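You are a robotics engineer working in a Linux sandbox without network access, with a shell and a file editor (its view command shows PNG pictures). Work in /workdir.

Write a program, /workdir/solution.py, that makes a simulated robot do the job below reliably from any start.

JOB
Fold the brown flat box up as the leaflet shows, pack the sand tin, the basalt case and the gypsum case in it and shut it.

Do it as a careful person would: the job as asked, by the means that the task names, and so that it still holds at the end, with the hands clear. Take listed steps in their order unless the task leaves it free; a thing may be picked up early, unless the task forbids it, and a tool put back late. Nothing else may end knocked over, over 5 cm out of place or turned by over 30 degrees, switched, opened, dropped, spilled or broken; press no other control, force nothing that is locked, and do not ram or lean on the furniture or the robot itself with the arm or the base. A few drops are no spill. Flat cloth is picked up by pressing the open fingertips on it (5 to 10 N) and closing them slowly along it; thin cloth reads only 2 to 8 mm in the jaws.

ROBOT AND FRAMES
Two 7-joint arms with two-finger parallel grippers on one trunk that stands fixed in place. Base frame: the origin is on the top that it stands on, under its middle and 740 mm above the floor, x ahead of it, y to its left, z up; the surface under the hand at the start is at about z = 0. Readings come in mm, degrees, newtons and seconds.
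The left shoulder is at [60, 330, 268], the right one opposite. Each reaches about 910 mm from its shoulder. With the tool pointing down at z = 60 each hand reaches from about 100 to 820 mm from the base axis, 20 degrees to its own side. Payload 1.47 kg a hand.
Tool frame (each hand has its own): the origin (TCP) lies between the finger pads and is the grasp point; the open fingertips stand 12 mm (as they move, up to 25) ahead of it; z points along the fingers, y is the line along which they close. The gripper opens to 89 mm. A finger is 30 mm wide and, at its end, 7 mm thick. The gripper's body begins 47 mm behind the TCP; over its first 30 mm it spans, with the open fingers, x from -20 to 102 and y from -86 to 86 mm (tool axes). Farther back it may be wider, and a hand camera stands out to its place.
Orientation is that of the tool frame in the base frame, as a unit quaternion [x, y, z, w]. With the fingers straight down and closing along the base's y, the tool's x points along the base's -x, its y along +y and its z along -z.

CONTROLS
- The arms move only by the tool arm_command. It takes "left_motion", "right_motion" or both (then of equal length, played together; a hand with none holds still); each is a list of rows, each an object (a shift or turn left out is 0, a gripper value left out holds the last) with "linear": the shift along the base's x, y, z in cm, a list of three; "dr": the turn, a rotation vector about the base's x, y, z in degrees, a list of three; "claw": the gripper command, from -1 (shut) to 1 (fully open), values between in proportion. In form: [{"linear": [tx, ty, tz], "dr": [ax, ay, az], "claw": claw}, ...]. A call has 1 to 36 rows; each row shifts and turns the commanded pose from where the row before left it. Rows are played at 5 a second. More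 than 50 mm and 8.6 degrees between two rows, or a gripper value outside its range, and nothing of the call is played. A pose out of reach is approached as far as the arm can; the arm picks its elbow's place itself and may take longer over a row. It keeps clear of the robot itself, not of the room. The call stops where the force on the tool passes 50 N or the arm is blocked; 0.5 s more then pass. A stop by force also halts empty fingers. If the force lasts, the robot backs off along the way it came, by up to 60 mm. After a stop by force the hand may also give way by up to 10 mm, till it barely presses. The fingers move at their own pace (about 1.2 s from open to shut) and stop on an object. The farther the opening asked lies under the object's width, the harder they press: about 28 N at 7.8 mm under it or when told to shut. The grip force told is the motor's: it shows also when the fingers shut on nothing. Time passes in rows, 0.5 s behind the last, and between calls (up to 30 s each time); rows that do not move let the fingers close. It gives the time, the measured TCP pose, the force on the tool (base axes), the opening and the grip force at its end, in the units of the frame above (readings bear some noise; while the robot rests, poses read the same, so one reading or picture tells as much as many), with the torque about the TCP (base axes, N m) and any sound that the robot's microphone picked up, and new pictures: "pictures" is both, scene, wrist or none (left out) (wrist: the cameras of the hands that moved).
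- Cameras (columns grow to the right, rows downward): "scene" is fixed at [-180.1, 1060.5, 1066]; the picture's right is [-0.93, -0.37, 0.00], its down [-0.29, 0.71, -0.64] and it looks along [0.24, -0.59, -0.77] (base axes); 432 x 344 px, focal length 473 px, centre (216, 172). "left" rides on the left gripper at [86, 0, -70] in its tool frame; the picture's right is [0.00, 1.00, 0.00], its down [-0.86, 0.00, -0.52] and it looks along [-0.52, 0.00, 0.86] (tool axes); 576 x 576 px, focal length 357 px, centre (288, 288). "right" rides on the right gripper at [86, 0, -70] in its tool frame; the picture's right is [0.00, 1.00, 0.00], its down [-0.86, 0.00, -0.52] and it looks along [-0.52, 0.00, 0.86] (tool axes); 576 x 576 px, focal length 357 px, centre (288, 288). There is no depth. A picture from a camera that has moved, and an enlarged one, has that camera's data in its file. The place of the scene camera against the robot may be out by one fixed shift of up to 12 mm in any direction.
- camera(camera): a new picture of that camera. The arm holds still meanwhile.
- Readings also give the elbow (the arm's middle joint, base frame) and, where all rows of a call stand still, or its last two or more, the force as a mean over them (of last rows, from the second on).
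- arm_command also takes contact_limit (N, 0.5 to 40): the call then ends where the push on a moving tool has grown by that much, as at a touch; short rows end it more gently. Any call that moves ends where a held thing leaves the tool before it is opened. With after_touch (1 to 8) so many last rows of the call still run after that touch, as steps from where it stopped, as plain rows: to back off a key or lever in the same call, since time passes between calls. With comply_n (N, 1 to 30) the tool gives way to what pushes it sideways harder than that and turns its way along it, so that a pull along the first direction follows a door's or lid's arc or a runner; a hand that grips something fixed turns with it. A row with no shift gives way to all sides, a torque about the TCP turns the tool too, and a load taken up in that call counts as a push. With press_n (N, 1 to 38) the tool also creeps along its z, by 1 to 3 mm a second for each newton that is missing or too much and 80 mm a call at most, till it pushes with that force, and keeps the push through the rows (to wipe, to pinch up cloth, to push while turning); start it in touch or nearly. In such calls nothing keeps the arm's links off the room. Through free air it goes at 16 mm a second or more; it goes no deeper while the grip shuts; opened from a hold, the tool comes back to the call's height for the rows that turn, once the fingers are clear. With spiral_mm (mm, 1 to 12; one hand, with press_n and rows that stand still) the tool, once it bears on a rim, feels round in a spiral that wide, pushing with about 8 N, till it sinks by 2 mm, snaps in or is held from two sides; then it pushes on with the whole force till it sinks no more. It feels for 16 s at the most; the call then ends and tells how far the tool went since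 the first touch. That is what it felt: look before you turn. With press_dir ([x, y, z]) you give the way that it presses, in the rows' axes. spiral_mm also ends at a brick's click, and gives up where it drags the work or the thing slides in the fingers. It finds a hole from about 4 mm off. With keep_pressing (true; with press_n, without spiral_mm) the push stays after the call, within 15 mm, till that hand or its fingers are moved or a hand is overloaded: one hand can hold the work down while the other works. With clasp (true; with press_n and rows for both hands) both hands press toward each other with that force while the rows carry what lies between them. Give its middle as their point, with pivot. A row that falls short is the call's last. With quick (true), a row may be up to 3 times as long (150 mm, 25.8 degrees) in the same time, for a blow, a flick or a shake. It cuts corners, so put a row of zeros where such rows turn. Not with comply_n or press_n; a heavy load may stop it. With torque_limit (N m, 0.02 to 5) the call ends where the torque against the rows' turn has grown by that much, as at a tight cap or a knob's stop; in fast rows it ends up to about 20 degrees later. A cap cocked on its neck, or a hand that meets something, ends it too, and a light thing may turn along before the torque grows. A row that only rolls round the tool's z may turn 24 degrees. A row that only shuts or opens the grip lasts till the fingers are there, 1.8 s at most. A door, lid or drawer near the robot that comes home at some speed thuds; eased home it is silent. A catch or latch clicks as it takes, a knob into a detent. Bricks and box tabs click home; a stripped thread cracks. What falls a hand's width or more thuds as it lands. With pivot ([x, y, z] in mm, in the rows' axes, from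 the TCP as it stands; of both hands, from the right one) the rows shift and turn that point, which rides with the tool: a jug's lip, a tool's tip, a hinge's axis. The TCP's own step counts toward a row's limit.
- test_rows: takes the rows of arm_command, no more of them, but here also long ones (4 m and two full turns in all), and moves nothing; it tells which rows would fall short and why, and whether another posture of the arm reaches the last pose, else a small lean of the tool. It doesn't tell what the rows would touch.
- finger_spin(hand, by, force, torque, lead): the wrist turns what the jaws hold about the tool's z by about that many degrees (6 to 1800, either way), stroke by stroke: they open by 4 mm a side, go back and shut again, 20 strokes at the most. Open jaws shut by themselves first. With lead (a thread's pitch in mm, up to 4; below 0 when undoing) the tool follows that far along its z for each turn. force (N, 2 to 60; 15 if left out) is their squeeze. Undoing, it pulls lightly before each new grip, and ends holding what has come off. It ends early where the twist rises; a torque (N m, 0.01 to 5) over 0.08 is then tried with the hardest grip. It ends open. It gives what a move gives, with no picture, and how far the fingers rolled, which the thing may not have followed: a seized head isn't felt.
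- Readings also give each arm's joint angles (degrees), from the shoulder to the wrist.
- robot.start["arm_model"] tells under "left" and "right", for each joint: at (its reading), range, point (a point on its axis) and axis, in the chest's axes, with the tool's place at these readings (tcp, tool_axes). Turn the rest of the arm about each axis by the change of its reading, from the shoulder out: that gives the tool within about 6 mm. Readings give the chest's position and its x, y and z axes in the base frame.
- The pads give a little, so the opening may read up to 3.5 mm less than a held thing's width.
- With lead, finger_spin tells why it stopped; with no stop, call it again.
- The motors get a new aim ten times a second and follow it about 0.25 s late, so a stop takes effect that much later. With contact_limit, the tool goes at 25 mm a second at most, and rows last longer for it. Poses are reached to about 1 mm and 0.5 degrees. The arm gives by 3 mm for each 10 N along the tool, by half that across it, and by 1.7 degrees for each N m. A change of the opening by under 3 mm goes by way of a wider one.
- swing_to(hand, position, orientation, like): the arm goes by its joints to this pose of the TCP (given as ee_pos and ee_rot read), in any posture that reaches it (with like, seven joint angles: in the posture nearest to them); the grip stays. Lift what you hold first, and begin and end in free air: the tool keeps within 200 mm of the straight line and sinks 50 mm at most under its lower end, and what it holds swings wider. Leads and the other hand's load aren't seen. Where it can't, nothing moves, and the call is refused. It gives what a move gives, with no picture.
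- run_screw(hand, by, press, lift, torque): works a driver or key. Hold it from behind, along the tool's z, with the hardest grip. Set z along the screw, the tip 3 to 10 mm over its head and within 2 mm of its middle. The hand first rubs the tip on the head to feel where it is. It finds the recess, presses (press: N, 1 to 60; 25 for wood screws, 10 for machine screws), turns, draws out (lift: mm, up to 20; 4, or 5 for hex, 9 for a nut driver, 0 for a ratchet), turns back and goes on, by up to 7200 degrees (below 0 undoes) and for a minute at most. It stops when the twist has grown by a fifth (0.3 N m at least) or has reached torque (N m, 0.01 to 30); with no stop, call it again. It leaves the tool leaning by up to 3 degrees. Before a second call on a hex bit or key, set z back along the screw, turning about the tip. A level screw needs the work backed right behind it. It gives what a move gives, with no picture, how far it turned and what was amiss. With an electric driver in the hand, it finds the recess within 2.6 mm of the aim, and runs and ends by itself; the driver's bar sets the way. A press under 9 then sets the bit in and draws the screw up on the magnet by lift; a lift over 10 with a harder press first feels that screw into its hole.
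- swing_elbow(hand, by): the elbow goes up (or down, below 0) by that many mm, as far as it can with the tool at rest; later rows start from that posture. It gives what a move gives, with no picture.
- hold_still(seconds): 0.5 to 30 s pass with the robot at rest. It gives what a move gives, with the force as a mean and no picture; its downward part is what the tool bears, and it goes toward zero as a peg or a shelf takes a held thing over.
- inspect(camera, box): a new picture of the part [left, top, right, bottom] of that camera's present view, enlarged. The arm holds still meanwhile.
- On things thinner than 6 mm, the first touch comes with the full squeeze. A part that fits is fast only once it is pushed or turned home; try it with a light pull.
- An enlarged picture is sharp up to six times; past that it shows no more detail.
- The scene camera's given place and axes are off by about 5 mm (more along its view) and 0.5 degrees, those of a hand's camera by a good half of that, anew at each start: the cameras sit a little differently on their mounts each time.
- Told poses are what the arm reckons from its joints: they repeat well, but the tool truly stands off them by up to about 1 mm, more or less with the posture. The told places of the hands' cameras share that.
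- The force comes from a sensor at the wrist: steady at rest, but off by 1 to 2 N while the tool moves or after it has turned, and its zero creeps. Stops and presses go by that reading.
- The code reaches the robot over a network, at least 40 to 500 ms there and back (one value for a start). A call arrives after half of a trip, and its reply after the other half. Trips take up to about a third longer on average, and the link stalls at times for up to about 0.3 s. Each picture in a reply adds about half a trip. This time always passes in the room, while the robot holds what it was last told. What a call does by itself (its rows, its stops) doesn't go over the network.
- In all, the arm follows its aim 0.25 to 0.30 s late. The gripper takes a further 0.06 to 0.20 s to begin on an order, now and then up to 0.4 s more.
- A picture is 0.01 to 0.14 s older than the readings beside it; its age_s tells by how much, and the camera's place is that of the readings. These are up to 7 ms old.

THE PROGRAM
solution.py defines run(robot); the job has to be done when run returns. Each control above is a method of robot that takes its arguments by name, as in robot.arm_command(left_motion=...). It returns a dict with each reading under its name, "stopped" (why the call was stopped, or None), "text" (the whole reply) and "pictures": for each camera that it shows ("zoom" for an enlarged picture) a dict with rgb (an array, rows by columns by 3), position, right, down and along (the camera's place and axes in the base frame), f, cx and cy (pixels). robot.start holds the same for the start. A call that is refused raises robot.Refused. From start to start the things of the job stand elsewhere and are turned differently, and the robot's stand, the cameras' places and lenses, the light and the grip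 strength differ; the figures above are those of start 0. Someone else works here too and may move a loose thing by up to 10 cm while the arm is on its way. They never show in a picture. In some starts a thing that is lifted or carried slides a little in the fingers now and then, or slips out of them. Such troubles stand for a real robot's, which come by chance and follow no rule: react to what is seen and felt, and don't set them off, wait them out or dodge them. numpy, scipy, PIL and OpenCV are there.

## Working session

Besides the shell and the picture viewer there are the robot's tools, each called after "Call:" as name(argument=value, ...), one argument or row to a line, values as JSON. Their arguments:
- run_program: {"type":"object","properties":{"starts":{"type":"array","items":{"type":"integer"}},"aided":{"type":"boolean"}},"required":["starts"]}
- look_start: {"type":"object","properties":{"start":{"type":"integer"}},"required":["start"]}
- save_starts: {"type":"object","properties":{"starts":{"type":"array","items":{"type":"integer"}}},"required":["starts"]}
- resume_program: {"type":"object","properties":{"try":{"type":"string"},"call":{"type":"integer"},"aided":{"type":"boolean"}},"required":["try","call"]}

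Start 0 reads:
t: 0.0
left_ee_pos: [357.2, 531.7, 341.4]
left_ee_rot: [0.0, 1.0, 0.0, 0.0]
left_force: [0.0, 0.0, 0.0]
left_moment: [0.0, 0.0, 0.0]
left_finger_gap: 88.8
left_grasp_force: 0.1
left_joint angles: [-42.7, -23.2, 6.8, 120.9, 2.7, 82.3, 143.2]
left_elbow: [13.9, 279.3, 558.2]
right_ee_pos: [389.7, 39.4, 323.3]
right_ee_rot: [0.001, 1.0, 0.0, 0.001]
right_force: [0.0, 0.0, 0.0]
right_moment: [0.0, 0.0, 0.0]
right_finger_gap: 88.8
right_grasp_force: 0.0
right_joint angles: [44.1, 3.1, 4.3, 97.7, -0.3, 79.2, -131.4]
right_elbow: [105.9, -280.1, 557.9]
chest position: [0.0, 0.1, 268.0]
chest axes: [[1.0, 0.0004, 0.0], [-0.0004, 1.0, 0.0], [0.0, 0.0, 1.0]]
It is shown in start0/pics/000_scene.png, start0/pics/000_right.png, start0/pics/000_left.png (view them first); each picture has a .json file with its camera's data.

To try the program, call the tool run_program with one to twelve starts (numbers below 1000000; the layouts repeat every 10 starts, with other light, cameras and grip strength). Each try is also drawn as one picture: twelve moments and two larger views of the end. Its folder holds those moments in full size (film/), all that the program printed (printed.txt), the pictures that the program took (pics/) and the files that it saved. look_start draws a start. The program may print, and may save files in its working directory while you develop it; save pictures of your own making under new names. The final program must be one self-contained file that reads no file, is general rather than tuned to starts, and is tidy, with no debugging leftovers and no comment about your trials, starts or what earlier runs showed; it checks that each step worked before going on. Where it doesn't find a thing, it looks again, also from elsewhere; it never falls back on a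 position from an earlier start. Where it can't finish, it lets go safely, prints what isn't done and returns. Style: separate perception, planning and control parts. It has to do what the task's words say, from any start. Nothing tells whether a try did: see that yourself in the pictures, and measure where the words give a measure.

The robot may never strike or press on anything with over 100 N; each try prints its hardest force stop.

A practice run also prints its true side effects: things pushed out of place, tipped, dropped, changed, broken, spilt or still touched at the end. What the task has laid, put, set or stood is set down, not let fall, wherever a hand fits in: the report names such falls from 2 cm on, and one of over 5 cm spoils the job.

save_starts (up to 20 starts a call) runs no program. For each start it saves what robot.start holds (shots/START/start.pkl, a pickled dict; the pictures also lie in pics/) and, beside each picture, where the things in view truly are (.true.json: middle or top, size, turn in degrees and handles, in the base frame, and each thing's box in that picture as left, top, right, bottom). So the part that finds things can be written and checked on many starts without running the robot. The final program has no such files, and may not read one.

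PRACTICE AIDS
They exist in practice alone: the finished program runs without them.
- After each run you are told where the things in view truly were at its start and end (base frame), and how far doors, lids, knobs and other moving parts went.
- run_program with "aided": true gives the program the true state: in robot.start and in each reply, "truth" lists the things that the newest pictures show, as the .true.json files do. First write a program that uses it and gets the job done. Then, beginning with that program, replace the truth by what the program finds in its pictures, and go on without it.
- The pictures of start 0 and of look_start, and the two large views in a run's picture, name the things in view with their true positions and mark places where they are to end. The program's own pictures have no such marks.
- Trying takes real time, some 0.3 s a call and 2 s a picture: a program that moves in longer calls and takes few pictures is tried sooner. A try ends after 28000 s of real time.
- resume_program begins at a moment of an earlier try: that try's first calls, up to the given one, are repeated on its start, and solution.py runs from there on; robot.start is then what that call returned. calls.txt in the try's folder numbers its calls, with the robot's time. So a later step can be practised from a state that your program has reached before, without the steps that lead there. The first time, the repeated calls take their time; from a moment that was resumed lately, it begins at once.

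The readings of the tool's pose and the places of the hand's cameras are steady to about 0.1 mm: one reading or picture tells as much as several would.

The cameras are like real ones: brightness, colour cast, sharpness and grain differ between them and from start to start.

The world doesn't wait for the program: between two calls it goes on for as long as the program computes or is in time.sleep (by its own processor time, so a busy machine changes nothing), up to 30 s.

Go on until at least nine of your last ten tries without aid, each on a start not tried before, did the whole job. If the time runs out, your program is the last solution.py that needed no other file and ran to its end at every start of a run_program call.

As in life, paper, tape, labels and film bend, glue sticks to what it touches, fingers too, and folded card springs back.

```bash
cd /workdir && ls -laR . | head -50 && cat start0/pics/*.json; nproc; free -g; python3 -V
```

```text
.:
total 16
drwxr-xr-x  4 agent agent 4096 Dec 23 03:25 .
drwxr-xr-x 22 root  root  4096 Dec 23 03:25 ..
drwxr-xr-x  2 agent agent 4096 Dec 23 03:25 pics
drwxr-xr-x  3 agent agent 4096 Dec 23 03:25 start0

./pics:
total 8
drwxr-xr-x 2 agent agent 4096 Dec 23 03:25 .
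drwxr-xr-x 4 agent agent 4096 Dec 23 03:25 ..

./start0:
total 12
drwxr-xr-x 3 agent agent 4096 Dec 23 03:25 .
drwxr-xr-x 4 agent agent 4096 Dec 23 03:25 ..
drwxr-xr-x 2 agent agent 4096 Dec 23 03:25 pics

./start0/pics:
total 960
drwxr-xr-x 2 agent agent   4096 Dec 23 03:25 .
drwxr-xr-x 3 agent agent   4096 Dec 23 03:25 ..
-rw-r--r-- 1 agent agent    190 Jan  1  1970 000_left.json
-rw-r--r-- 1 agent agent 397042 Jan  1  1970 000_left.png
-rw-r--r-- 1 agent agent    192 Jan  1  1970 000_right.json
-rw-r--r-- 1 agent agent 315732 Jan  1  1970 000_right.png
-rw-r--r-- 1 agent agent    198 Jan  1  1970 000_scene.json
-rw-r--r-- 1 agent agent 245584 Jan  1  1970 000_scene.png
{"position": [271.0, 532.4, 410.9], "right": [-0.0004, 1.0, 0.0008], "down": [0.8564, -0.0, 0.5163], "along": [0.5163, 0.0009, -0.8564], "f": 356.8, "cx": 288.0, "cy": 288.0, "age_s": 0.049}{"position": [302.6, 40.5, 394.1], "right": [0.0008, 1.0, 0.0001], "down": [0.8553, -0.0008, 0.5181], "along": [0.5181, -0.0003, -0.8553], "f": 356.8, "cx": 288.0, "cy": 288.0, "age_s": 0.029}{"position": [-180.1, 1060.5, 1066.0], "right": [-0.9271, -0.3747, 0.0], "down": [-0.2888, 0.7146, -0.6371], "along": [0.2387, -0.5907, -0.7708], "f": 472.6, "cx": 216.0, "cy": 172.0, "age_s": 0.04}2
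               total        used        free      shared  buff/cache   available
Mem:               3           0           3           0           0           3
Swap:              0           0           0
Python 3.13.15
```

View /workdir/start0/pics/000_scene.png

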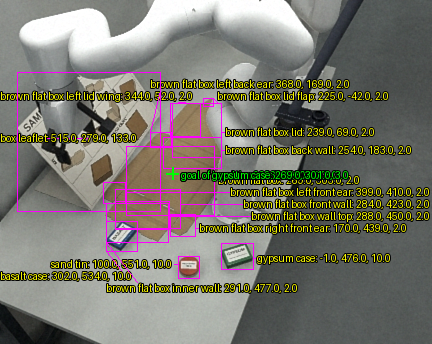

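View /workdir/start0/pics/000_right.png

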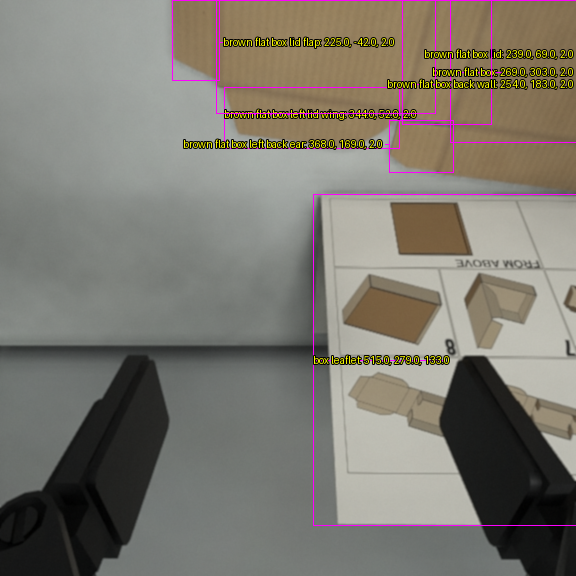

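View /workdir/start0/pics/000_left.png

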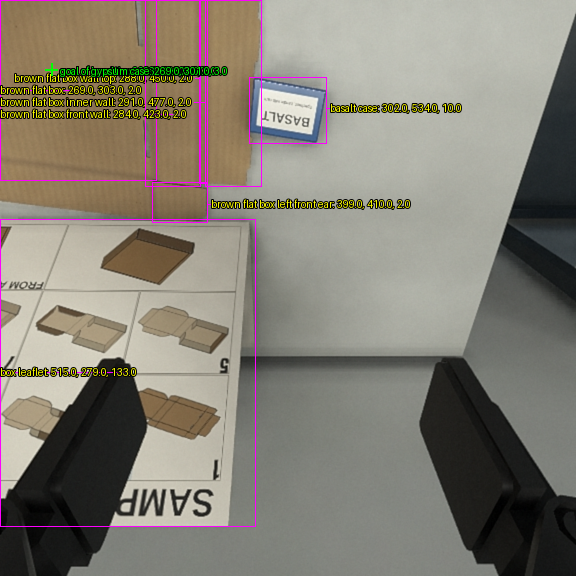

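Call:
save_starts(
  starts=[0,1,2,3,4,5,6,7,8,9,10,11,12,13,14,15,16,17,18,19],
)

```text
shots/0: start.pkl, pics/000_scene.true.json, pics/000_right.true.json, pics/000_left.true.json
shots/1: start.pkl, pics/000_scene.true.json, pics/000_right.true.json, pics/000_left.true.json
shots/2: start.pkl, pics/000_scene.true.json, pics/000_right.true.json, pics/000_left.true.json
shots/3: start.pkl, pics/000_scene.true.json, pics/000_right.true.json, pics/000_left.true.json
shots/4: start.pkl, pics/000_scene.true.json, pics/000_right.true.json, pics/000_left.true.json
shots/5: start.pkl, pics/000_scene.true.json, pics/000_right.true.json, pics/000_left.true.json
shots/6: start.pkl, pics/000_scene.true.json, pics/000_right.true.json, pics/000_left.true.json
shots/7: start.pkl, pics/000_scene.true.json, pics/000_right.true.json, pics/000_left.true.json
shots/8: start.pkl, pics/000_scene.true.json, pics/000_right.true.json, pics/000_left.true.json
shots/9: start.pkl, pics/000_scene.true.json, pics/000_right.true.json, pics/000_left.true.json
shots/10: start.pkl, pics/000_scene.true.json, pics/000_right.true.json, pics/000_left.true.json
shots/11: start.pkl, pics/000_scene.true.json, pics/000_right.true.json, pics/000_left.true.json
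shots/12: start.pkl, pics/000_scene.true.json, pics/000_right.true.json, pics/000_left.true.json
shots/13: start.pkl, pics/000_scene.true.json, pics/000_right.true.json, pics/000_left.true.json
shots/14: start.pkl, pics/000_scene.true.json, pics/000_right.true.json, pics/000_left.true.json
shots/15: start.pkl, pics/000_scene.true.json, pics/000_right.true.json, pics/000_left.true.json
shots/16: start.pkl, pics/000_scene.true.json, pics/000_right.true.json, pics/000_left.true.json
shots/17: start.pkl, pics/000_scene.true.json, pics/000_right.true.json, pics/000_left.true.json
shots/18: start.pkl, pics/000_scene.true.json, pics/000_right.true.json, pics/000_left.true.json
shots/19: start.pkl, pics/000_scene.true.json, pics/000_right.true.json, pics/000_left.true.json
```

```bash
cd /workdir && ls shots/0 shots/0/pics; cat shots/0/pics/000_scene.true.json; echo; python3 -c "
import pickle
d=pickle.load(open('shots/0/start.pkl','rb'))
for k,v in d.items():
    if k!='pictures': print(k,v)
"; pip list 2>/dev/null
```

```text
shots/0:
pics
start.pkl

shots/0/pics:
000_left.json
000_left.png
000_left.true.json
000_right.json
000_right.png
000_right.true.json
000_scene.json
000_scene.png
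000_scene.true.json
{"time_s": 0.0, "things": [{"name": "brown flat box", "centre": [269.0, 303.0, 2.0], "size": [183.0, 193.0, 3.0], "yaw": 173.0, "tilt": 0, "foot_top_z": [0.0, 3.0], "box": [126, 146, 214, 215]}, {"name": "sand tin", "centre": [100.0, 551.0, 10.0], "size": [53.0, 53.0, 20.0], "yaw": -158.0, "tilt": 0, "foot_top_z": [0.0, 20.0], "box": [178, 256, 199, 278]}, {"name": "brown flat box inside", "top": [269.0, 301.0, 3.0], "size": [156.0, 156.0], "yaw": 173.0}, {"name": "basalt case", "centre": [302.0, 534.0, 10.0], "size": [70.0, 48.0, 20.0], "yaw": -99.0, "tilt": 0, "foot_top_z": [0.0, 20.0], "box": [106, 221, 137, 251]}, {"name": "gypsum case", "centre": [-1.0, 476.0, 10.0], "size": [70.0, 48.0, 20.0], "yaw": -138.0, "tilt": 0, "foot_top_z": [0.0, 20.0], "box": [221, 243, 253, 269]}, {"name": "brown flat box left lid wing", "centre": [344.0, 52.0, 2.0], "handles": [[355.0, 40.0, 2.0]], "moves": "turns", "axis": [-0.13, -0.99, 0.0], "pivot": [325.0, 58.0, 2.0], "now": 0.0, "shut_open": [90.0, 0.0], "box": [170, 103, 200, 136]}, {"name": "brown flat box left back ear", "centre": [368.0, 169.0, 2.0], "handles": [[356.0, 150.0, 2.0]], "moves": "turns", "axis": [-0.99, 0.13, 0.0], "pivot": [372.0, 196.0, 2.0], "now": 0.0, "shut_open": [90.0, 0.0], "box": [150, 132, 171, 147]}, {"name": "brown flat box inner wall", "centre": [291.0, 477.0, 2.0], "handles": [[293.0, 492.0, 2.0]], "moves": "turns", "axis": [0.99, -0.13, 0.0], "pivot": [288.0, 453.0, 2.0], "now": -0.0, "shut_open": [90.0, 0.0], "box": [106, 203, 168, 242]}, {"name": "brown flat box lid", "centre": [239.0, 69.0, 2.0], "moves": "turns", "axis": [-0.99, 0.13, 0.0], "pivot": [251.0, 160.0, 2.0], "now": 0.0, "shut_open": [90.0, 0.0], "box": [172, 103, 221, 157]}, {"name": "brown flat box wall top", "centre":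 [288.0, 450.0, 2.0], "moves": "turns", "axis": [0.99, -0.13, 0.0], "pivot": [287.0, 446.0, 2.0], "now": -0.0, "shut_open": [90.0, 0.0], "box": [115, 201, 169, 229]}, {"name": "box leaflet", "centre": [515.0, 279.0, 133.0], "size": [420.0, 193.0, 265.0], "yaw": -91.0, "tilt": 0, "foot_top_z": [0.0, 265.0], "box": [17, 72, 160, 211]}, {"name": "brown flat box left front ear", "centre": [399.0, 410.0, 2.0], "handles": [[392.0, 434.0, 2.0]], "moves": "turns", "axis": [0.99, -0.13, 0.0], "pivot": [396.0, 381.0, 2.0], "now": -0.0, "shut_open": [90.0, 0.0], "box": [103, 182, 125, 203]}, {"name": "brown flat box front wall", "centre": [284.0, 423.0, 2.0], "moves": "turns", "axis": [0.99, -0.13, 0.0], "pivot": [281.0, 399.0, 2.0], "now": -0.0, "shut_open": [90.0, 0.0], "box": [115, 189, 180, 228]}, {"name": "brown flat box lid flap", "centre": [225.0, -42.0, 2.0], "handles": [[224.0, -54.0, 2.0]], "moves": "turns", "axis": [-0.99, 0.13, 0.0], "pivot": [228.0, -22.0, 2.0], "now": 0.0, "shut_open": [90.0, 0.0], "box": [203, 98, 213, 106]}, {"name": "brown flat box back wall", "centre": [254.0, 183.0, 2.0], "moves": "turns", "axis": [-0.99, 0.13, 0.0], "pivot": [257.0, 207.0, 2.0], "now": -0.0, "shut_open": [90.0, 0.0], "box": [163, 137, 221, 168]}, {"name": "brown flat box right front ear", "centre": [170.0, 439.0, 2.0], "handles": [[177.0, 461.0, 2.0]], "moves": "turns", "axis": [0.99, -0.13, 0.0], "pivot": [165.0, 410.0, 2.0], "now": 0.0, "shut_open": [90.0, 0.0], "box": [170, 214, 195, 236]}]}
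stopped None
text t: 0.0
left_ee_pos: [357.2, 531.7, 341.4]
left_ee_rot: [0.0, 1.0, 0.0, 0.0]
left_force: [0.0, 0.0, 0.0]
left_moment: [0.0, 0.0, 0.0]
left_finger_gap: 88.8
left_grasp_force: 0.1
left_joint angles: [-42.7, -23.2, 6.8, 120.9, 2.7, 82.3, 143.2]
left_elbow: [13.9, 279.3, 558.2]
right_ee_pos: [389.7, 39.4, 323.3]
right_ee_rot: [0.001, 1.0, 0.0, 0.001]
right_force: [0.0, 0.0, 0.0]
right_moment: [0.0, 0.0, 0.0]
right_finger_gap: 88.8
right_grasp_force: 0.0
right_joint angles: [44.1, 3.1, 4.3, 97.7, -0.3, 79.2, -131.4]
right_elbow: [105.9, -280.1, 557.9]
chest position: [0.0, 0.1, 268.0]
chest axes: [[1.0, 0.0004, 0.0], [-0.0004, 1.0, 0.0], [0.0, 0.0, 1.0]]
t 0.0
left_ee_pos [357.2, 531.7, 341.4]
left_ee_rot [0.0, 1.0, 0.0, 0.0]
left_force [0.0, 0.0, 0.0]
left_moment [0.0, 0.0, 0.0]
left_finger_gap 88.8
left_grasp_force 0.1
left_joint angles [-42.7, -23.2, 6.8, 120.9, 2.7, 82.3, 143.2]
left_elbow [13.9, 279.3, 558.2]
right_ee_pos [389.7, 39.4, 323.3]
right_ee_rot [0.001, 1.0, 0.0, 0.001]
right_force [0.0, 0.0, 0.0]
right_moment [0.0, 0.0, 0.0]
right_finger_gap 88.8
right_grasp_force 0.0
right_joint angles [44.1, 3.1, 4.3, 97.7, -0.3, 79.2, -131.4]
right_elbow [105.9, -280.1, 557.9]
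chest position [0.0, 0.1, 268.0]
chest axes [[1.0, 0.0004, 0.0], [-0.0004, 1.0, 0.0], [0.0, 0.0, 1.0]]
arm_model {'left': {'at': [-42.71, -23.24, 6.81, 120.87, 2.71, 82.25, 143.19], 'range': [[-175.0, 175.0], [-116.0, 118.0], [-175.0, 175.0], [-3.0, 181.0], [-175.0, 175.0], [-95.0, 178.0], [-175.0, 175.0]], 'point': [[60.0, 330.0, 0.0], [60.0, 330.0, 0.0], [-24.9, 251.6, 269.3], [14.5, 279.5, 289.8], [296.7, 486.2, 320.2], [296.7, 486.2, 320.2], [357.5, 531.7, 223.2]], 'axis': [[0.0, 0.0, -1.0], [-0.6783, 0.7348, 0.0], [0.2899, 0.2676, -0.9189], [-0.5935, 0.8035, 0.0468], [-0.7932, -0.5937, 0.1352], [-0.5992, 0.8006, 0.0], [0.0003, 0.0002, 1.0]], 'slides': [False, False, False, False, False, False, False], 'tcp': [357.5, 531.7, 73.4], 'tool_axes': [[-1.0, 0.0, 0.0003], [0.0, 1.0, -0.0002], [-0.0003, -0.0002, -1.0]]}, 'right': {'at': [44.14, 3.07, 4.29, 97.69, -0.34, 79.22, -131.43], 'range': [[-175.0, 175.0], [-116.0, 118.0], [-175.0, 175.0], [-3.0, 181.0], [-175.0, 175.0], [-95.0, 178.0], [-175.0, 175.0]], 'point': [[60.0, -330.0, 0.0], [60.0, -330.0, 0.0], [71.3, -319.1, 292.6], [106.0, -279.8, 289.8], [339.0, -17.3, 302.1], [339.0, -17.3, 302.1], [389.5, 39.5, 205.1]], 'axis': [[0.0, 0.0, 1.0], [-0.6964, 0.7176, 0.0], [0.0384, 0.0373, 0.9986], [-0.7481, 0.6636, 0.004], [0.6514, 0.7355, -0.1865], [-0.7488, 0.6628, -0.0018], [0.0017, -0.0008, -1.0]], 'slides': [False, False, False, False, False, False, False], 'tcp': [389.8, 39.4, 55.3], 'tool_axes': [[-1.0, 0.0014, -0.0017], [0.0014, 1.0, -0.0008], [0.0017, -0.0008, -1.0]]}}
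```

```bash
cd /workdir && python3 -c "
from PIL import Image
W=Image.new('RGB',(432*4,344*3))
for i in range(12):
    W.paste(Image.open(f'shots/{i}/pics/000_scene.png'),(432*(i%4),344*(i//4)))
W.save('pics/scenes.png')
"
```

```text
(no output)
```

View /workdir/pics/scenes.png

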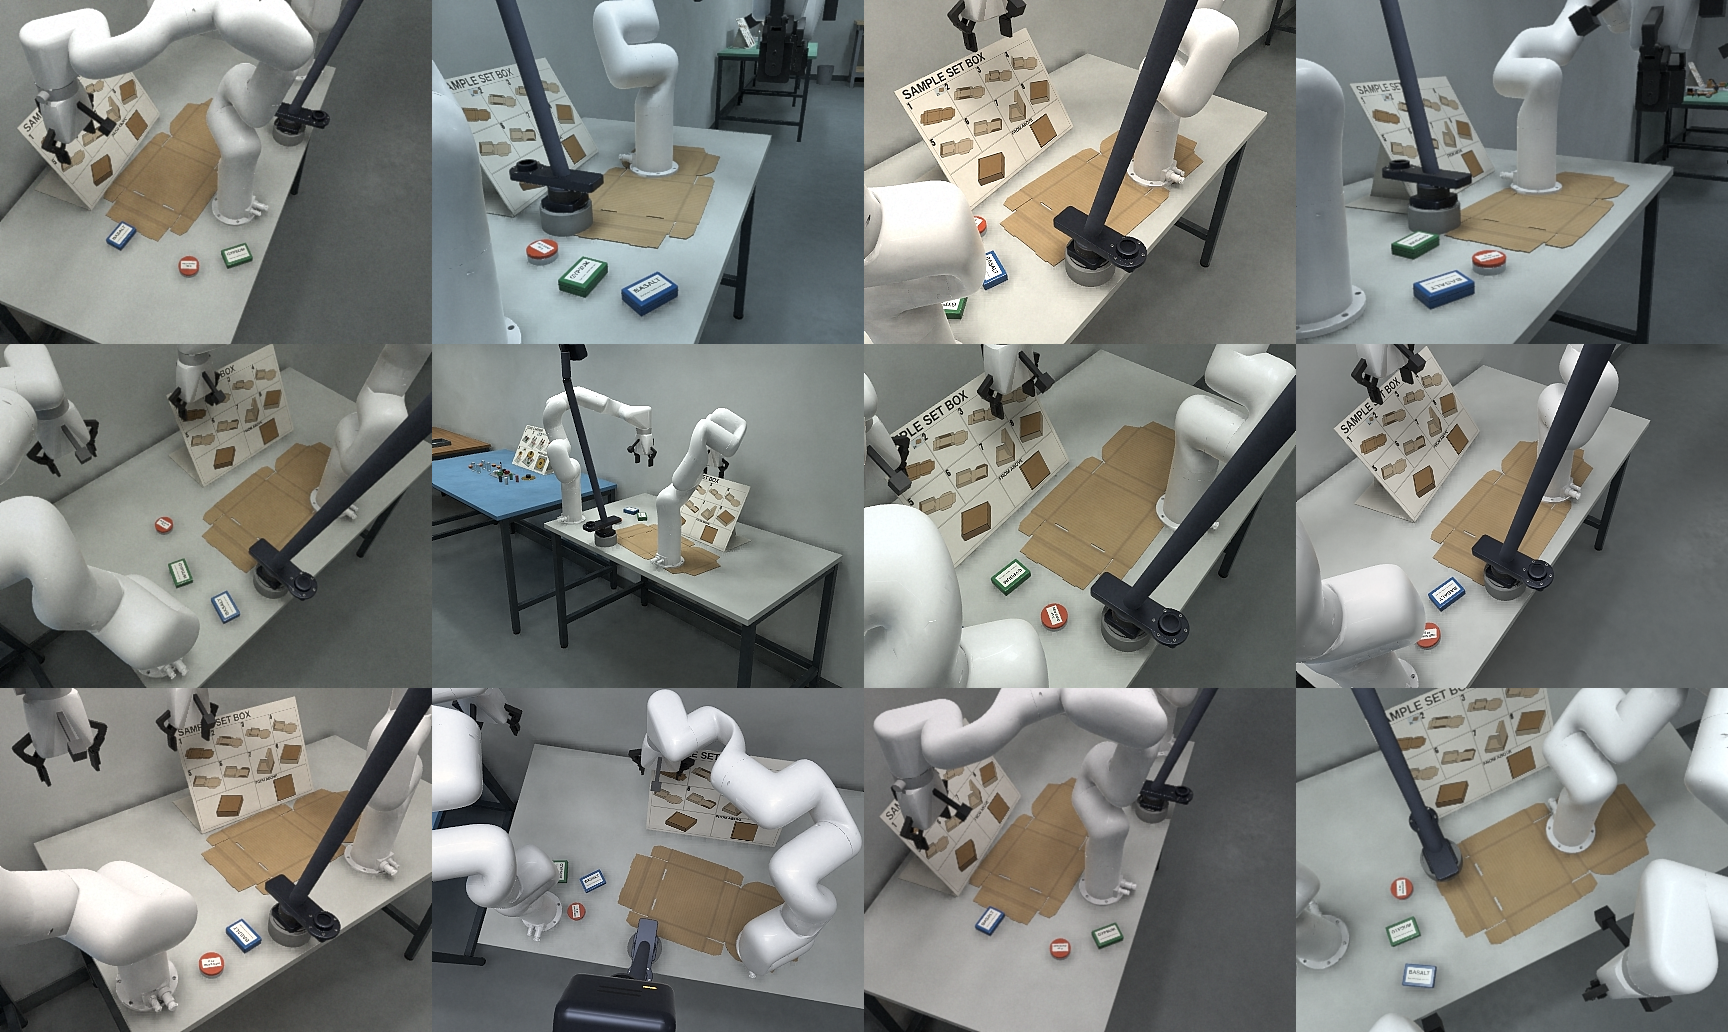

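```bash
cd /workdir && cat > dump.py <<'E'
import json,pickle,glob,numpy as np
for s in range(20):
    T={}
    for f in glob.glob(f'shots/{s}/pics/*.true.json'):
        for t in json.load(open(f))['things']: T[t['name']]=t
    d=pickle.load(open(f'shots/{s}/start.pkl','rb'))
    print('== start',s,'L',d['left_ee_pos'],d['left_ee_rot'],'R',d['right_ee_pos'],d['right_ee_rot'],'chest',d['chest position'], 'cam',np.round(d['pictures']['scene']['position']),d['pictures']['scene']['f'],d['pictures']['left']['f'],d['pictures']['right']['f'])
    print('   ',d['arm_model']['left']['point'][0],d['arm_model']['right']['point'][0], d['left_joint angles'],d['right_joint angles'])
    for n,t in T.items():
        if 'moves' not in t: print('   ',n,t.get('centre',t.get('top')),t['size'],t['yaw'])
    if s<10: print('   ',[n.replace('brown flat box ','') for n in T if 'moves' in T[n]])
E
python3 dump.py
```

```text
== start 0 L [357.2, 531.7, 341.4] [0.0, 1.0, 0.0, 0.0] R [389.7, 39.4, 323.3] [0.001, 1.0, 0.0, 0.001] chest [0.0, 0.1, 268.0] cam [-180. 1060. 1066.] 472.6 356.8 356.8
    [60.0, 330.0, 0.0] [60.0, -330.0, 0.0] [-42.7, -23.2, 6.8, 120.9, 2.7, 82.3, 143.2] [44.1, 3.1, 4.3, 97.7, -0.3, 79.2, -131.4]
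    brown flat box [269.0, 303.0, 2.0] [183.0, 193.0, 3.0] 173.0
    sand tin [100.0, 551.0, 10.0] [53.0, 53.0, 20.0] -158.0
    brown flat box inside [269.0, 301.0, 3.0] [156.0, 156.0] 173.0
    basalt case [302.0, 534.0, 10.0] [70.0, 48.0, 20.0] -99.0
    gypsum case [-1.0, 476.0, 10.0] [70.0, 48.0, 20.0] -138.0
    box leaflet [515.0, 279.0, 133.0] [420.0, 193.0, 265.0] -91.0
    ['left lid wing', 'left back ear', 'inner wall', 'lid', 'wall top', 'left front ear', 'front wall', 'lid flap', 'back wall', 'right front ear']
== start 1 L [383.6, 258.7, 289.3] [0.0, 1.0, 0.0, 0.0] R [373.7, -115.9, 337.1] [0.0, 1.0, 0.0, -0.001] chest [-0.2, -0.0, 268.0] cam [ 407. -613.  398.] 415.1 356.8 356.8
    [60.0, 330.0, 0.0] [60.0, -330.0, 0.0] [34.7, -30.6, -17.9, 133.7, -9.2, 75.9, -158.5] [47.5, -19.5, -10.9, 118.3, -3.6, 81.0, -142.2]
    brown flat box [97.0, 167.0, 2.0] [183.0, 193.0, 3.0] 4.0
    sand tin [22.0, -116.0, 10.0] [53.0, 53.0, 20.0] -17.0
    brown flat box inside [97.0, 169.0, 3.0] [156.0, 156.0] 4.0
    basalt case [232.0, -152.0, 10.0] [70.0, 48.0, 20.0] 60.0
    gypsum case [121.0, -150.0, 10.0] [70.0, 48.0, 20.0] 87.0
    ['right back ear', 'right side', 'right lid wing', 'right front ear', 'back wall', 'inner wall', 'lid', 'wall top']
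== start 2 L [410.9, 213.2, 313.3] [-0.001, 1.0, 0.0, 0.0] R [371.7, -124.8, 338.3] [-0.001, 1.0, 0.0, 0.001] chest [-0.0, 0.0, 268.0] cam [-326.  431.  682.] 424.8 356.8 356.8
    [60.0, 330.0, 0.0] [60.0, -330.0, 0.0] [37.6, -22.2, -15.8, 123.9, -6.0, 77.6, -155.8] [61.2, -22.6, -22.4, 119.2, -8.6, 81.8, -138.5]
    brown flat box [127.0, -156.0, 2.0] [183.0, 193.0, 3.0] 176.0
    sand tin [253.0, 82.0, 10.0] [53.0, 53.0, 20.0] -75.0
    brown flat box inside [127.0, -158.0, 3.0] [156.0, 156.0] 176.0
    basalt case [144.0, 137.0, 10.0] [70.0, 48.0, 20.0] 160.0
    gypsum case [148.0, 239.0, 10.0] [70.0, 48.0, 20.0] 36.0
    box leaflet [420.0, -145.0, 133.0] [420.0, 193.0, 265.0] -85.0
    ['left side', 'left front ear', 'left back ear', 'front wall', 'wall top', 'inner wall', 'back wall']
== start 3 L [552.1, 343.8, 248.3] [-0.001, 1.0, 0.0, 0.0] R [437.1, -153.1, 274.5] [0.001, 1.0, -0.001, -0.001] chest [-0.0, -0.0, 267.9] cam [ 542. -693.  316.] 472.6 356.8 356.8
    [60.0, 330.0, 0.0] [60.0, -330.0, 0.0] [104.9, -47.1, -82.0, 106.0, -46.8, 84.9, -148.0] [83.2, -19.6, -51.2, 121.0, -16.0, 72.3, -141.2]
    brown flat box [132.0, 162.0, 2.0] [183.0, 193.0, 3.0] 1.0
    sand tin [191.0, -115.0, 10.0] [53.0, 53.0, 20.0] -119.0
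    brown flat box inside [132.0, 164.0, 3.0] [156.0, 156.0] 1.0
    basalt case [180.0, -216.0, 10.0] [70.0, 48.0, 20.0] -114.0
    gypsum case [45.0, -111.0, 10.0] [70.0, 48.0, 20.0] -90.0
    ['right front ear', 'right back ear', 'right lid wing', 'inner wall', 'right side', 'wall top']
== start 4 L [466.2, 233.1, 264.8] [0.0, 1.0, 0.0, 0.0] R [443.9, -130.4, 240.4] [0.0, 1.0, 0.0, 0.0] chest [-0.0, -0.3, 267.9] cam [-230.  392.  882.] 365.2 356.8 356.8
    [60.0, 330.0, 0.0] [60.0, -330.0, 0.0] [78.9, -22.7, -57.2, 122.1, -20.0, 71.8, -149.7] [41.4, -7.6, -13.3, 123.0, -1.9, 64.4, -151.0]
    brown flat box [160.0, -158.0, 2.0] [183.0, 193.0, 3.0] -177.0
    sand tin [330.0, 105.0, 10.0] [53.0, 53.0, 20.0] -166.0
    brown flat box inside [160.0, -159.0, 3.0] [156.0, 156.0] -177.0
    basalt case [28.0, 143.0, 10.0] [70.0, 48.0, 20.0] -15.0
    gypsum case [178.0, 167.0, 10.0] [70.0, 48.0, 20.0] 160.0
    box leaflet [456.0, -292.0, 133.0] [420.0, 193.0, 265.0] -92.0
    ['left side', 'left front ear', 'left back ear', 'front wall', 'left lid wing', 'back wall', 'wall top', 'inner wall', 'lid']
== start 5 L [422.9, 188.1, 260.9] [0.002, 1.0, 0.0, 0.002] R [502.1, -192.8, 255.5] [-0.001, 1.0, 0.0, 0.0] chest [-0.0, -0.0, 268.1] cam [-1232. -1510.   856.] 472.6 356.8 356.8
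    [60.0, 330.0, 0.0] [60.0, -330.0, 0.0] [47.9, -18.3, -23.6, 128.5, -7.9, 68.4, -152.0] [-69.4, 30.8, 100.6, 113.3, -31.4, 75.3, -138.5]
    brown flat box [163.0, -128.0, 2.0] [183.0, 193.0, 3.0] 172.0
    brown flat box inside [163.0, -130.0, 3.0] [156.0, 156.0] 172.0
    basalt case [345.0, 206.0, 10.0] [70.0, 48.0, 20.0] 99.0
    gypsum case [327.0, 106.0, 10.0] [70.0, 48.0, 20.0] 52.0
    box leaflet [403.0, -230.0, 133.0] [420.0, 193.0, 265.0] -94.0
    ['left back ear', 'left front ear', 'inner wall', 'front wall', 'left lid wing', 'back wall']
== start 6 L [433.9, 160.6, 244.2] [0.0, 1.0, 0.0, -0.001] R [427.1, -178.6, 245.3] [0.0, 1.0, -0.001, 0.0] chest [-0.1, -0.0, 268.1] cam [-175.  392.  846.] 472.6 356.8 356.8
    [60.0, 330.0, 0.0] [60.0, -330.0, 0.0] [39.1, -12.1, -13.7, 126.7, -3.1, 65.2, -153.0] [82.3, -25.4, -52.5, 128.4, -21.4, 69.2, -139.4]
    brown flat box [211.0, -211.0, 2.0] [183.0, 193.0, 3.0] -178.0
    sand tin [123.0, 71.0, 10.0] [53.0, 53.0, 20.0] 148.0
    brown flat box inside [211.0, -213.0, 3.0] [156.0, 156.0] -178.0
    gypsum case [256.0, 53.0, 10.0] [70.0, 48.0, 20.0] 83.0
    box leaflet [470.0, -92.0, 133.0] [420.0, 193.0, 265.0] -89.0
    ['left side', 'left front ear', 'left back ear', 'front wall', 'wall top', 'back wall', 'inner wall', 'left lid wing', 'right side', 'lid', 'right front ear']
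== start 7 L [414.4, 206.2, 321.6] [-0.001, 1.0, 0.001, 0.0] R [373.7, -116.7, 326.7] [0.0, 1.0, 0.0, -0.001] chest [-0.1, 0.1, 268.0] cam [-273.  404.  796.] 392.6 356.8 356.8
    [60.0, 330.0, 0.0] [60.0, -330.0, 0.0] [37.9, -20.9, -15.4, 121.6, -5.6, 78.8, -155.4] [47.3, -19.7, -10.9, 120.1, -3.7, 79.4, -142.3]
    brown flat box [111.0, -160.0, 2.0] [183.0, 193.0, 3.0] -178.0
    sand tin [62.0, 203.0, 10.0] [53.0, 53.0, 20.0] 41.0
    brown flat box inside [111.0, -162.0, 3.0] [156.0, 156.0] -178.0
    basalt case [92.0, 103.0, 10.0] [70.0, 48.0, 20.0] 75.0
    box leaflet [438.0, -207.0, 133.0] [420.0, 193.0, 265.0] -78.0
    ['left side', 'left front ear', 'left back ear', 'front wall', 'wall top', 'inner wall', 'back wall']
== start 8 L [349.4, 303.2, 341.7] [0.0, 1.0, 0.0, 0.001] R [461.9, -26.4, 264.8] [0.0, 1.0, 0.0, -0.001] chest [0.1, -0.2, 268.1] cam [-377.  454.  746.] 406.7 356.8 356.8
    [60.0, 330.0, 0.0] [60.0, -330.0, 0.0] [68.0, -52.7, -36.9, 128.3, -28.8, 97.0, -140.4] [20.9, 5.5, 16.9, 104.5, -1.7, 70.3, -141.7]
    brown flat box [246.0, -167.0, 2.0] [183.0, 193.0, 3.0] -179.0
    sand tin [15.0, 203.0, 10.0] [53.0, 53.0, 20.0] 65.0
    brown flat box inside [246.0, -169.0, 3.0] [156.0, 156.0] -179.0
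    basalt case [39.0, 102.0, 10.0] [70.0, 48.0, 20.0] 2.0
    gypsum case [172.0, 249.0, 10.0] [70.0, 48.0, 20.0] -56.0
    box leaflet [483.0, -230.0, 133.0] [420.0, 193.0, 265.0] -93.0
    ['left front ear', 'left side', 'wall top', 'front wall', 'inner wall', 'left back ear', 'right front ear', 'back wall', 'right side']
== start 9 L [470.3, 463.3, 330.0] [-0.001, 1.0, 0.0, 0.0] R [461.3, 31.9, 237.2] [0.001, 1.0, -0.001, 0.0] chest [0.0, 0.1, 268.0] cam [ -89.  -24. 1175.] 386.4 356.8 356.8
    [60.0, 330.0, 0.0] [60.0, -330.0, 0.0] [-50.2, -10.8, 29.0, 110.2, 5.3, 79.3, 157.6] [35.7, 13.3, 7.1, 98.8, -1.8, 68.0, -136.6]
    brown flat box [171.0, -103.0, 2.0] [183.0, 193.0, 3.0] 170.0
    sand tin [74.0, 223.0, 10.0] [53.0, 53.0, 20.0] 18.0
    brown flat box inside [171.0, -105.0, 3.0] [156.0, 156.0] 170.0
    basalt case [176.0, 193.0, 10.0] [70.0, 48.0, 20.0] -54.0
    gypsum case [189.0, 303.0, 10.0] [70.0, 48.0, 20.0] -170.0
    box leaflet [476.0, -150.0, 133.0] [420.0, 193.0, 265.0] -89.0
    ['left front ear', 'left side', 'inner wall', 'wall top', 'front wall', 'left back ear']
== start 10 L [398.3, 515.0, 312.6] [-0.001, 1.0, -0.001, -0.002] R [390.2, 35.5, 307.1] [0.001, 1.0, 0.0, -0.001] chest [-0.2, -0.1, 268.1] cam [-140. 1064. 1074.] 472.6 356.8 356.8
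    [60.0, 330.0, 0.0] [60.0, -330.0, 0.0] [-43.0, -18.4, 12.2, 121.2, 3.9, 77.0, 147.8] [44.0, 2.6, 4.0, 100.9, -0.1, 76.6, -131.9]
    brown flat box [269.0, 303.0, 2.0] [183.0, 193.0, 3.0] 173.0
    sand tin [100.0, 551.0, 10.0] [53.0, 53.0, 20.0] -158.0
    brown flat box inside [269.0, 301.0, 3.0] [156.0, 156.0] 173.0
    basalt case [302.0, 534.0, 10.0] [70.0, 48.0, 20.0] -99.0
    gypsum case [-1.0, 476.0, 10.0] [70.0, 48.0, 20.0] -138.0
    box leaflet [515.0, 279.0, 133.0] [420.0, 193.0, 265.0] -91.0
== start 11 L [419.2, 197.7, 262.9] [-0.002, 1.0, 0.0, 0.001] R [450.1, -107.1, 256.5] [0.0, 1.0, -0.001, 0.0] chest [0.0, -0.1, 268.2] cam [ 385.   -3. 1004.] 418.0 356.8 356.8
    [60.0, 330.0, 0.0] [60.0, -330.0, 0.0] [84.0, -32.9, -52.7, 128.1, -26.6, 74.9, -136.1] [30.1, -4.8, -0.3, 117.6, -0.1, 67.3, -150.2]
    brown flat box [97.0, 167.0, 2.0] [183.0, 193.0, 3.0] 4.0
    sand tin [22.0, -116.0, 10.0] [53.0, 53.0, 20.0] -17.0
    brown flat box inside [97.0, 169.0, 3.0] [156.0, 156.0] 4.0
    basalt case [232.0, -152.0, 10.0] [70.0, 48.0, 20.0] 60.0
    gypsum case [121.0, -150.0, 10.0] [70.0, 48.0, 20.0] 87.0
== start 12 L [477.1, 240.2, 237.4] [0.0, 1.0, 0.0, 0.0] R [435.1, -157.8, 281.7] [-0.001, 1.0, 0.0, 0.0] chest [0.1, -0.2, 267.8] cam [-188.  459.  772.] 360.5 356.8 356.8
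    [60.0, 330.0, 0.0] [60.0, -330.0, 0.0] [90.1, -27.6, -68.3, 123.2, -27.3, 70.0, -145.6] [83.1, -21.4, -50.7, 120.8, -17.1, 73.7, -140.8]
    brown flat box [127.0, -156.0, 2.0] [183.0, 193.0, 3.0] 176.0
    sand tin [253.0, 82.0, 10.0] [53.0, 53.0, 20.0] -75.0
    brown flat box inside [127.0, -158.0, 3.0] [156.0, 156.0] 176.0
    basalt case [144.0, 137.0, 10.0] [70.0, 48.0, 20.0] 160.0
    box leaflet [420.0, -145.0, 133.0] [420.0, 193.0, 265.0] -85.0
== start 13 L [359.6, 155.2, 338.7] [0.0, 1.0, 0.0, 0.0] R [442.4, -136.4, 243.4] [0.0, 1.0, 0.0, 0.0] chest [-0.1, 0.1, 268.1] cam [588. 770. 622.] 387.3 356.8 356.8
    [60.0, 330.0, 0.0] [60.0, -330.0, 0.0] [61.6, -28.6, -23.9, 123.0, -11.2, 83.6, -138.3] [52.0, -9.1, -23.8, 123.5, -4.1, 64.9, -149.8]
    brown flat box [132.0, 162.0, 2.0] [183.0, 193.0, 3.0] 1.0
    sand tin [191.0, -114.0, 10.0] [53.0, 53.0, 20.0] -119.0
    brown flat box inside [132.0, 164.0, 3.0] [156.0, 156.0] 1.0
    basalt case [180.0, -216.0, 10.0] [70.0, 48.0, 20.0] -114.0
    gypsum case [45.0, -111.0, 10.0] [70.0, 48.0, 20.0] -90.0
== start 14 L [421.0, 192.6, 237.6] [0.0, 1.0, 0.0, 0.0] R [382.3, -84.7, 290.1] [0.0, 1.0, 0.0, 0.0] chest [0.0, -0.1, 268.0] cam [-186.  294.  920.] 322.8 356.8 356.8
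    [60.0, 330.0, 0.0] [60.0, -330.0, 0.0] [77.5, -26.6, -49.8, 131.2, -21.6, 68.1, -140.7] [44.2, -14.3, -6.2, 121.5, -1.6, 72.7, -141.3]
    brown flat box [160.0, -158.0, 2.0] [183.0, 193.0, 3.0] -177.0
    sand tin [330.0, 105.0, 10.0] [53.0, 53.0, 20.0] -166.0
    brown flat box inside [160.0, -159.0, 3.0] [156.0, 156.0] -177.0
    basalt case [28.0, 143.0, 10.0] [70.0, 48.0, 20.0] -15.0
    gypsum case [178.0, 167.0, 10.0] [70.0, 48.0, 20.0] 160.0
    box leaflet [456.0, -292.0, 133.0] [420.0, 193.0, 265.0] -92.0
== start 15 L [349.7, 177.0, 331.1] [-0.001, 1.0, 0.0, 0.0] R [421.3, -190.6, 270.5] [-0.001, 1.0, 0.001, 0.0] chest [-0.0, -0.1, 268.0] cam [-98. 326. 864.] 414.5 356.8 356.8
    [60.0, 330.0, 0.0] [60.0, -330.0, 0.0] [52.9, -31.5, -18.7, 127.2, -9.7, 83.0, -141.9] [81.0, -29.2, -50.1, 126.5, -22.8, 74.5, -138.9]
    brown flat box [163.0, -128.0, 2.0] [183.0, 193.0, 3.0] 172.0
    sand tin [197.0, 151.0, 10.0] [53.0, 53.0, 20.0] 133.0
    brown flat box inside [163.0, -130.0, 3.0] [156.0, 156.0] 172.0
    basalt case [345.0, 206.0, 10.0] [70.0, 48.0, 20.0] 99.0
    gypsum case [327.0, 106.0, 10.0] [70.0, 48.0, 20.0] 52.0
    box leaflet [403.0, -230.0, 133.0] [420.0, 193.0, 265.0] -94.0
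== start 16 L [355.2, 165.1, 332.5] [-0.001, 1.0, -0.001, 0.0] R [416.0, -203.7, 302.0] [0.001, 1.0, 0.0, 0.001] chest [-0.1, -0.0, 268.1] cam [-105.  475.  810.] 472.6 356.8 356.8
    [60.0, 330.0, 0.0] [60.0, -330.0, 0.0] [61.8, -30.9, -24.5, 125.4, -12.3, 83.2, -138.1] [80.4, -32.7, -47.7, 123.4, -24.0, 80.8, -138.2]
    brown flat box [211.0, -211.0, 2.0] [183.0, 193.0, 3.0] -178.0
    sand tin [123.0, 71.0, 10.0] [53.0, 53.0, 20.0] 148.0
    brown flat box inside [211.0, -213.0, 3.0] [156.0, 156.0] -178.0
    basalt case [247.0, 237.0, 10.0] [70.0, 48.0, 20.0] 125.0
    gypsum case [256.0, 53.0, 10.0] [70.0, 48.0, 20.0] 83.0
    box leaflet [470.0, -92.0, 133.0] [420.0, 193.0, 265.0] -89.0
== start 17 L [491.4, 330.9, 273.5] [0.0, 1.0, 0.001, 0.001] R [520.0, -96.1, 231.8] [-0.001, 1.0, 0.0, 0.0] chest [0.2, 0.2, 268.2] cam [-679.  796. 1392.] 472.6 356.8 356.8
    [60.0, 330.0, 0.0] [60.0, -330.0, 0.0] [-75.5, 69.1, 117.3, 113.3, -59.2, 104.7, -133.1] [1.9, 9.7, 26.9, 105.6, -4.8, 65.8, -149.6]
    brown flat box [111.0, -160.0, 2.0] [183.0, 193.0, 3.0] -178.0
    sand tin [62.0, 203.0, 10.0] [53.0, 53.0, 20.0] 41.0
    basalt case [92.0, 103.0, 10.0] [70.0, 48.0, 20.0] 75.0
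    box leaflet [438.0, -207.0, 133.0] [420.0, 193.0, 265.0] -78.0
== start 18 L [413.1, 368.9, 318.1] [0.002, 1.0, 0.0, 0.0] R [389.6, -43.6, 319.4] [0.001, 1.0, 0.0, 0.0] chest [-0.2, -0.0, 267.8] cam [-101. -912.  720.] 412.9 356.8 356.8
    [60.0, 330.0, 0.0] [60.0, -330.0, 0.0] [-51.2, -30.8, 34.7, 124.9, 17.1, 81.6, 156.7] [36.5, -8.4, 4.2, 111.0, 0.6, 77.3, -139.5]
    brown flat box [246.0, -168.0, 2.0] [183.0, 193.0, 3.0] -179.0
    brown flat box inside [246.0, -169.0, 3.0] [156.0, 156.0] -179.0
    box leaflet [483.0, -230.0, 133.0] [420.0, 193.0, 265.0] -93.0
== start 19 L [459.8, 484.0, 308.1] [0.0, 1.0, 0.0, 0.0] R [462.4, -11.8, 319.7] [-0.001, 1.0, 0.0, 0.0] chest [-0.0, -0.1, 267.9] cam [-496.  642.  659.] 373.6 356.8 356.8
    [60.0, 330.0, 0.0] [60.0, -330.0, 0.0] [-65.6, -13.3, 39.9, 114.3, 8.7, 76.1, 151.5] [25.6, 6.9, 13.7, 93.9, -1.6, 79.5, -140.5]
    brown flat box [171.0, -103.0, 2.0] [183.0, 193.0, 3.0] 170.0
    sand tin [74.0, 223.0, 10.0] [53.0, 53.0, 20.0] 18.0
    basalt case [176.0, 193.0, 10.0] [70.0, 48.0, 20.0] -54.0
    gypsum case [189.0, 303.0, 10.0] [70.0, 48.0, 20.0] -170.0
    box leaflet [476.0, -150.0, 133.0] [420.0, 193.0, 265.0] -89.0
```

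```bash
cd /workdir && python3 -c "
from PIL import Image
W=Image.new('RGB',(864*2,688*2))
for k,i in enumerate([11,13,1,18]):
    W.paste(Image.open(f'shots/{i}/pics/000_scene.png').resize((864,688),Image.LANCZOS),(864*(k%2),688*(k//2)))
W.save('pics/scenes2.png')
"
python3 - <<'E'
import json,glob
for s in (11,6):
    T={}
    for f in glob.glob(f'/workdir/shots/{s}/pics/*.true.json'):
        for t in json.load(open(f))['things']: T[t['name']]=t
    for t in T.values(): print(t)
E
```

```text
{'name': 'brown flat box', 'centre': [97.0, 167.0, 2.0], 'size': [183.0, 193.0, 3.0], 'yaw': 4.0, 'tilt': 0, 'foot_top_z': [0.0, 3.0]}
{'name': 'sand tin', 'centre': [22.0, -116.0, 10.0], 'size': [53.0, 53.0, 20.0], 'yaw': -17.0, 'tilt': 0, 'foot_top_z': [0.0, 20.0]}
{'name': 'brown flat box inside', 'top': [97.0, 169.0, 3.0], 'size': [156.0, 156.0], 'yaw': 4.0}
{'name': 'basalt case', 'centre': [232.0, -152.0, 10.0], 'size': [70.0, 48.0, 20.0], 'yaw': 60.0, 'tilt': 0, 'foot_top_z': [0.0, 20.0]}
{'name': 'gypsum case', 'centre': [121.0, -150.0, 10.0], 'size': [70.0, 48.0, 20.0], 'yaw': 87.0, 'tilt': 0, 'foot_top_z': [0.0, 20.0]}
{'name': 'brown flat box right side', 'centre': [213.0, 176.0, 2.0], 'moves': 'turns', 'axis': [0.07, -1.0, 0.0], 'pivot': [188.0, 174.0, 2.0], 'now': 0.0, 'shut_open': [90.0, 0.0]}
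{'name': 'brown flat box right back ear', 'centre': [204.0, 295.0, 2.0], 'handles': [[198.0, 316.0, 2.0]], 'moves': 'turns', 'axis': [1.0, 0.07, 0.0], 'pivot': [206.0, 269.0, 2.0], 'now': 0.0, 'shut_open': [90.0, 0.0]}
{'name': 'brown flat box right front ear', 'centre': [221.0, 53.0, 2.0], 'handles': [[219.0, 30.0, 2.0]], 'moves': 'turns', 'axis': [-1.0, -0.07, 0.0], 'pivot': [220.0, 83.0, 2.0], 'now': -0.0, 'shut_open': [90.0, 0.0]}
{'name': 'brown flat box right lid wing', 'centre': [185.0, 414.0, 2.0], 'handles': [[198.0, 425.0, 2.0]], 'moves': 'turns', 'axis': [0.07, -1.0, 0.0], 'pivot': [167.0, 409.0, 2.0], 'now': 0.0, 'shut_open': [90.0, 0.0]}
{'name': 'brown flat box back wall', 'centre': [88.0, 288.0, 2.0], 'moves': 'turns', 'axis': [1.0, 0.07, 0.0], 'pivot': [90.0, 263.0, 2.0], 'now': -0.0, 'shut_open': [90.0, 0.0]}
{'name': 'brown flat box front wall', 'centre': [106.0, 47.0, 2.0], 'moves': 'turns', 'axis': [-1.0, -0.07, 0.0], 'pivot': [104.0, 71.0, 2.0], 'now': -0.0, 'shut_open': [90.0, 0.0]}
{'name': 'brown flat box inner wall', 'centre': [110.0, -7.0, 2.0], 'handles': [[111.0, -23.0, 2.0]], 'moves': 'turns', 'axis': [-1.0, -0.07, 0.0], 'pivot': [108.0, 16.0, 2.0], 'now': 0.0, 'shut_open': [90.0, 0.0]}
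{'name': 'brown flat box wall top', 'centre': [108.0, 19.0, 2.0], 'moves': 'turns', 'axis': [-1.0, -0.07, 0.0], 'pivot': [108.0, 23.0, 2.0], 'now': -0.0, 'shut_open': [90.0, 0.0]}
{'name': 'brown flat box', 'centre': [211.0, -211.0, 2.0], 'size': [183.0, 193.0, 3.0], 'yaw': -178.0, 'tilt': 0, 'foot_top_z': [0.0, 3.0]}
{'name': 'sand tin', 'centre': [123.0, 71.0, 10.0], 'size': [53.0, 53.0, 20.0], 'yaw': 148.0, 'tilt': 0, 'foot_top_z': [0.0, 20.0]}
{'name': 'brown flat box inside', 'top': [211.0, -213.0, 3.0], 'size': [156.0, 156.0], 'yaw': -178.0}
{'name': 'gypsum case', 'centre': [256.0, 53.0, 10.0], 'size': [70.0, 48.0, 20.0], 'yaw': 83.0, 'tilt': 0, 'foot_top_z': [0.0, 20.0]}
{'name': 'box leaflet', 'centre': [470.0, -92.0, 133.0], 'size': [420.0, 193.0, 265.0], 'yaw': -89.0, 'tilt': 0, 'foot_top_z': [0.0, 265.0], 'box': [0, 104, 253, 554]}
{'name': 'brown flat box left side', 'centre': [327.0, -208.0, 2.0], 'moves': 'turns', 'axis': [0.03, -1.0, 0.0], 'pivot': [303.0, -209.0, 2.0], 'now': 0.0, 'shut_open': [90.0, 0.0]}
{'name': 'brown flat box left front ear', 'centre': [323.0, -85.0, 2.0], 'handles': [[312.0, -63.0, 2.0]], 'moves': 'turns', 'axis': [1.0, 0.03, 0.0], 'pivot': [324.0, -115.0, 2.0], 'now': -0.0, 'shut_open': [90.0, 0.0]}
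{'name': 'brown flat box left back ear', 'centre': [330.0, -328.0, 2.0], 'handles': [[321.0, -349.0, 2.0]], 'moves': 'turns', 'axis': [-1.0, -0.03, 0.0], 'pivot': [330.0, -301.0, 2.0], 'now': 0.0, 'shut_open': [90.0, 0.0]}
{'name': 'brown flat box front wall', 'centre': [207.0, -91.0, 2.0], 'moves': 'turns', 'axis': [1.0, 0.03, 0.0], 'pivot': [208.0, -115.0, 2.0], 'now': -0.0, 'shut_open': [90.0, 0.0]}
{'name': 'brown flat box wall top', 'centre': [206.0, -63.0, 2.0], 'moves': 'turns', 'axis': [1.0, 0.03, 0.0], 'pivot': [206.0, -67.0, 2.0], 'now': -0.0, 'shut_open': [90.0, 0.0]}
{'name': 'brown flat box back wall', 'centre': [215.0, -332.0, 2.0], 'moves': 'turns', 'axis': [-1.0, -0.03, 0.0], 'pivot': [214.0, -308.0, 2.0], 'now': -0.0, 'shut_open': [90.0, 0.0]}
{'name': 'brown flat box inner wall', 'centre': [206.0, -36.0, 2.0], 'handles': [[205.0, -21.0, 2.0]], 'moves': 'turns', 'axis': [1.0, 0.03, 0.0], 'pivot': [206.0, -60.0, 2.0], 'now': 0.0, 'shut_open': [90.0, 0.0]}
{'name': 'brown flat box left lid wing', 'centre': [324.0, -447.0, 2.0], 'handles': [[338.0, -458.0, 2.0]], 'moves': 'turns', 'axis': [0.03, -1.0, 0.0], 'pivot': [306.0, -445.0, 2.0], 'now': 0.0, 'shut_open': [90.0, 0.0]}
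{'name': 'brown flat box right side', 'centre': [95.0, -215.0, 2.0], 'moves': 'turns', 'axis': [-0.03, 1.0, 0.0], 'pivot': [120.0, -214.0, 2.0], 'now': 0.0, 'shut_open': [90.0, 0.0]}
{'name': 'brown flat box lid', 'centre': [219.0, -448.0, 2.0], 'moves': 'turns', 'axis': [-1.0, -0.03, 0.0], 'pivot': [216.0, -356.0, 2.0], 'now': 0.0, 'shut_open': [90.0, 0.0]}
{'name': 'brown flat box right front ear', 'centre': [92.0, -93.0, 2.0], 'handles': [[95.0, -70.0, 2.0]], 'moves': 'turns', 'axis': [1.0, 0.03, 0.0], 'pivot': [92.0, -122.0, 2.0], 'now': -0.0, 'shut_open': [90.0, 0.0]}
```

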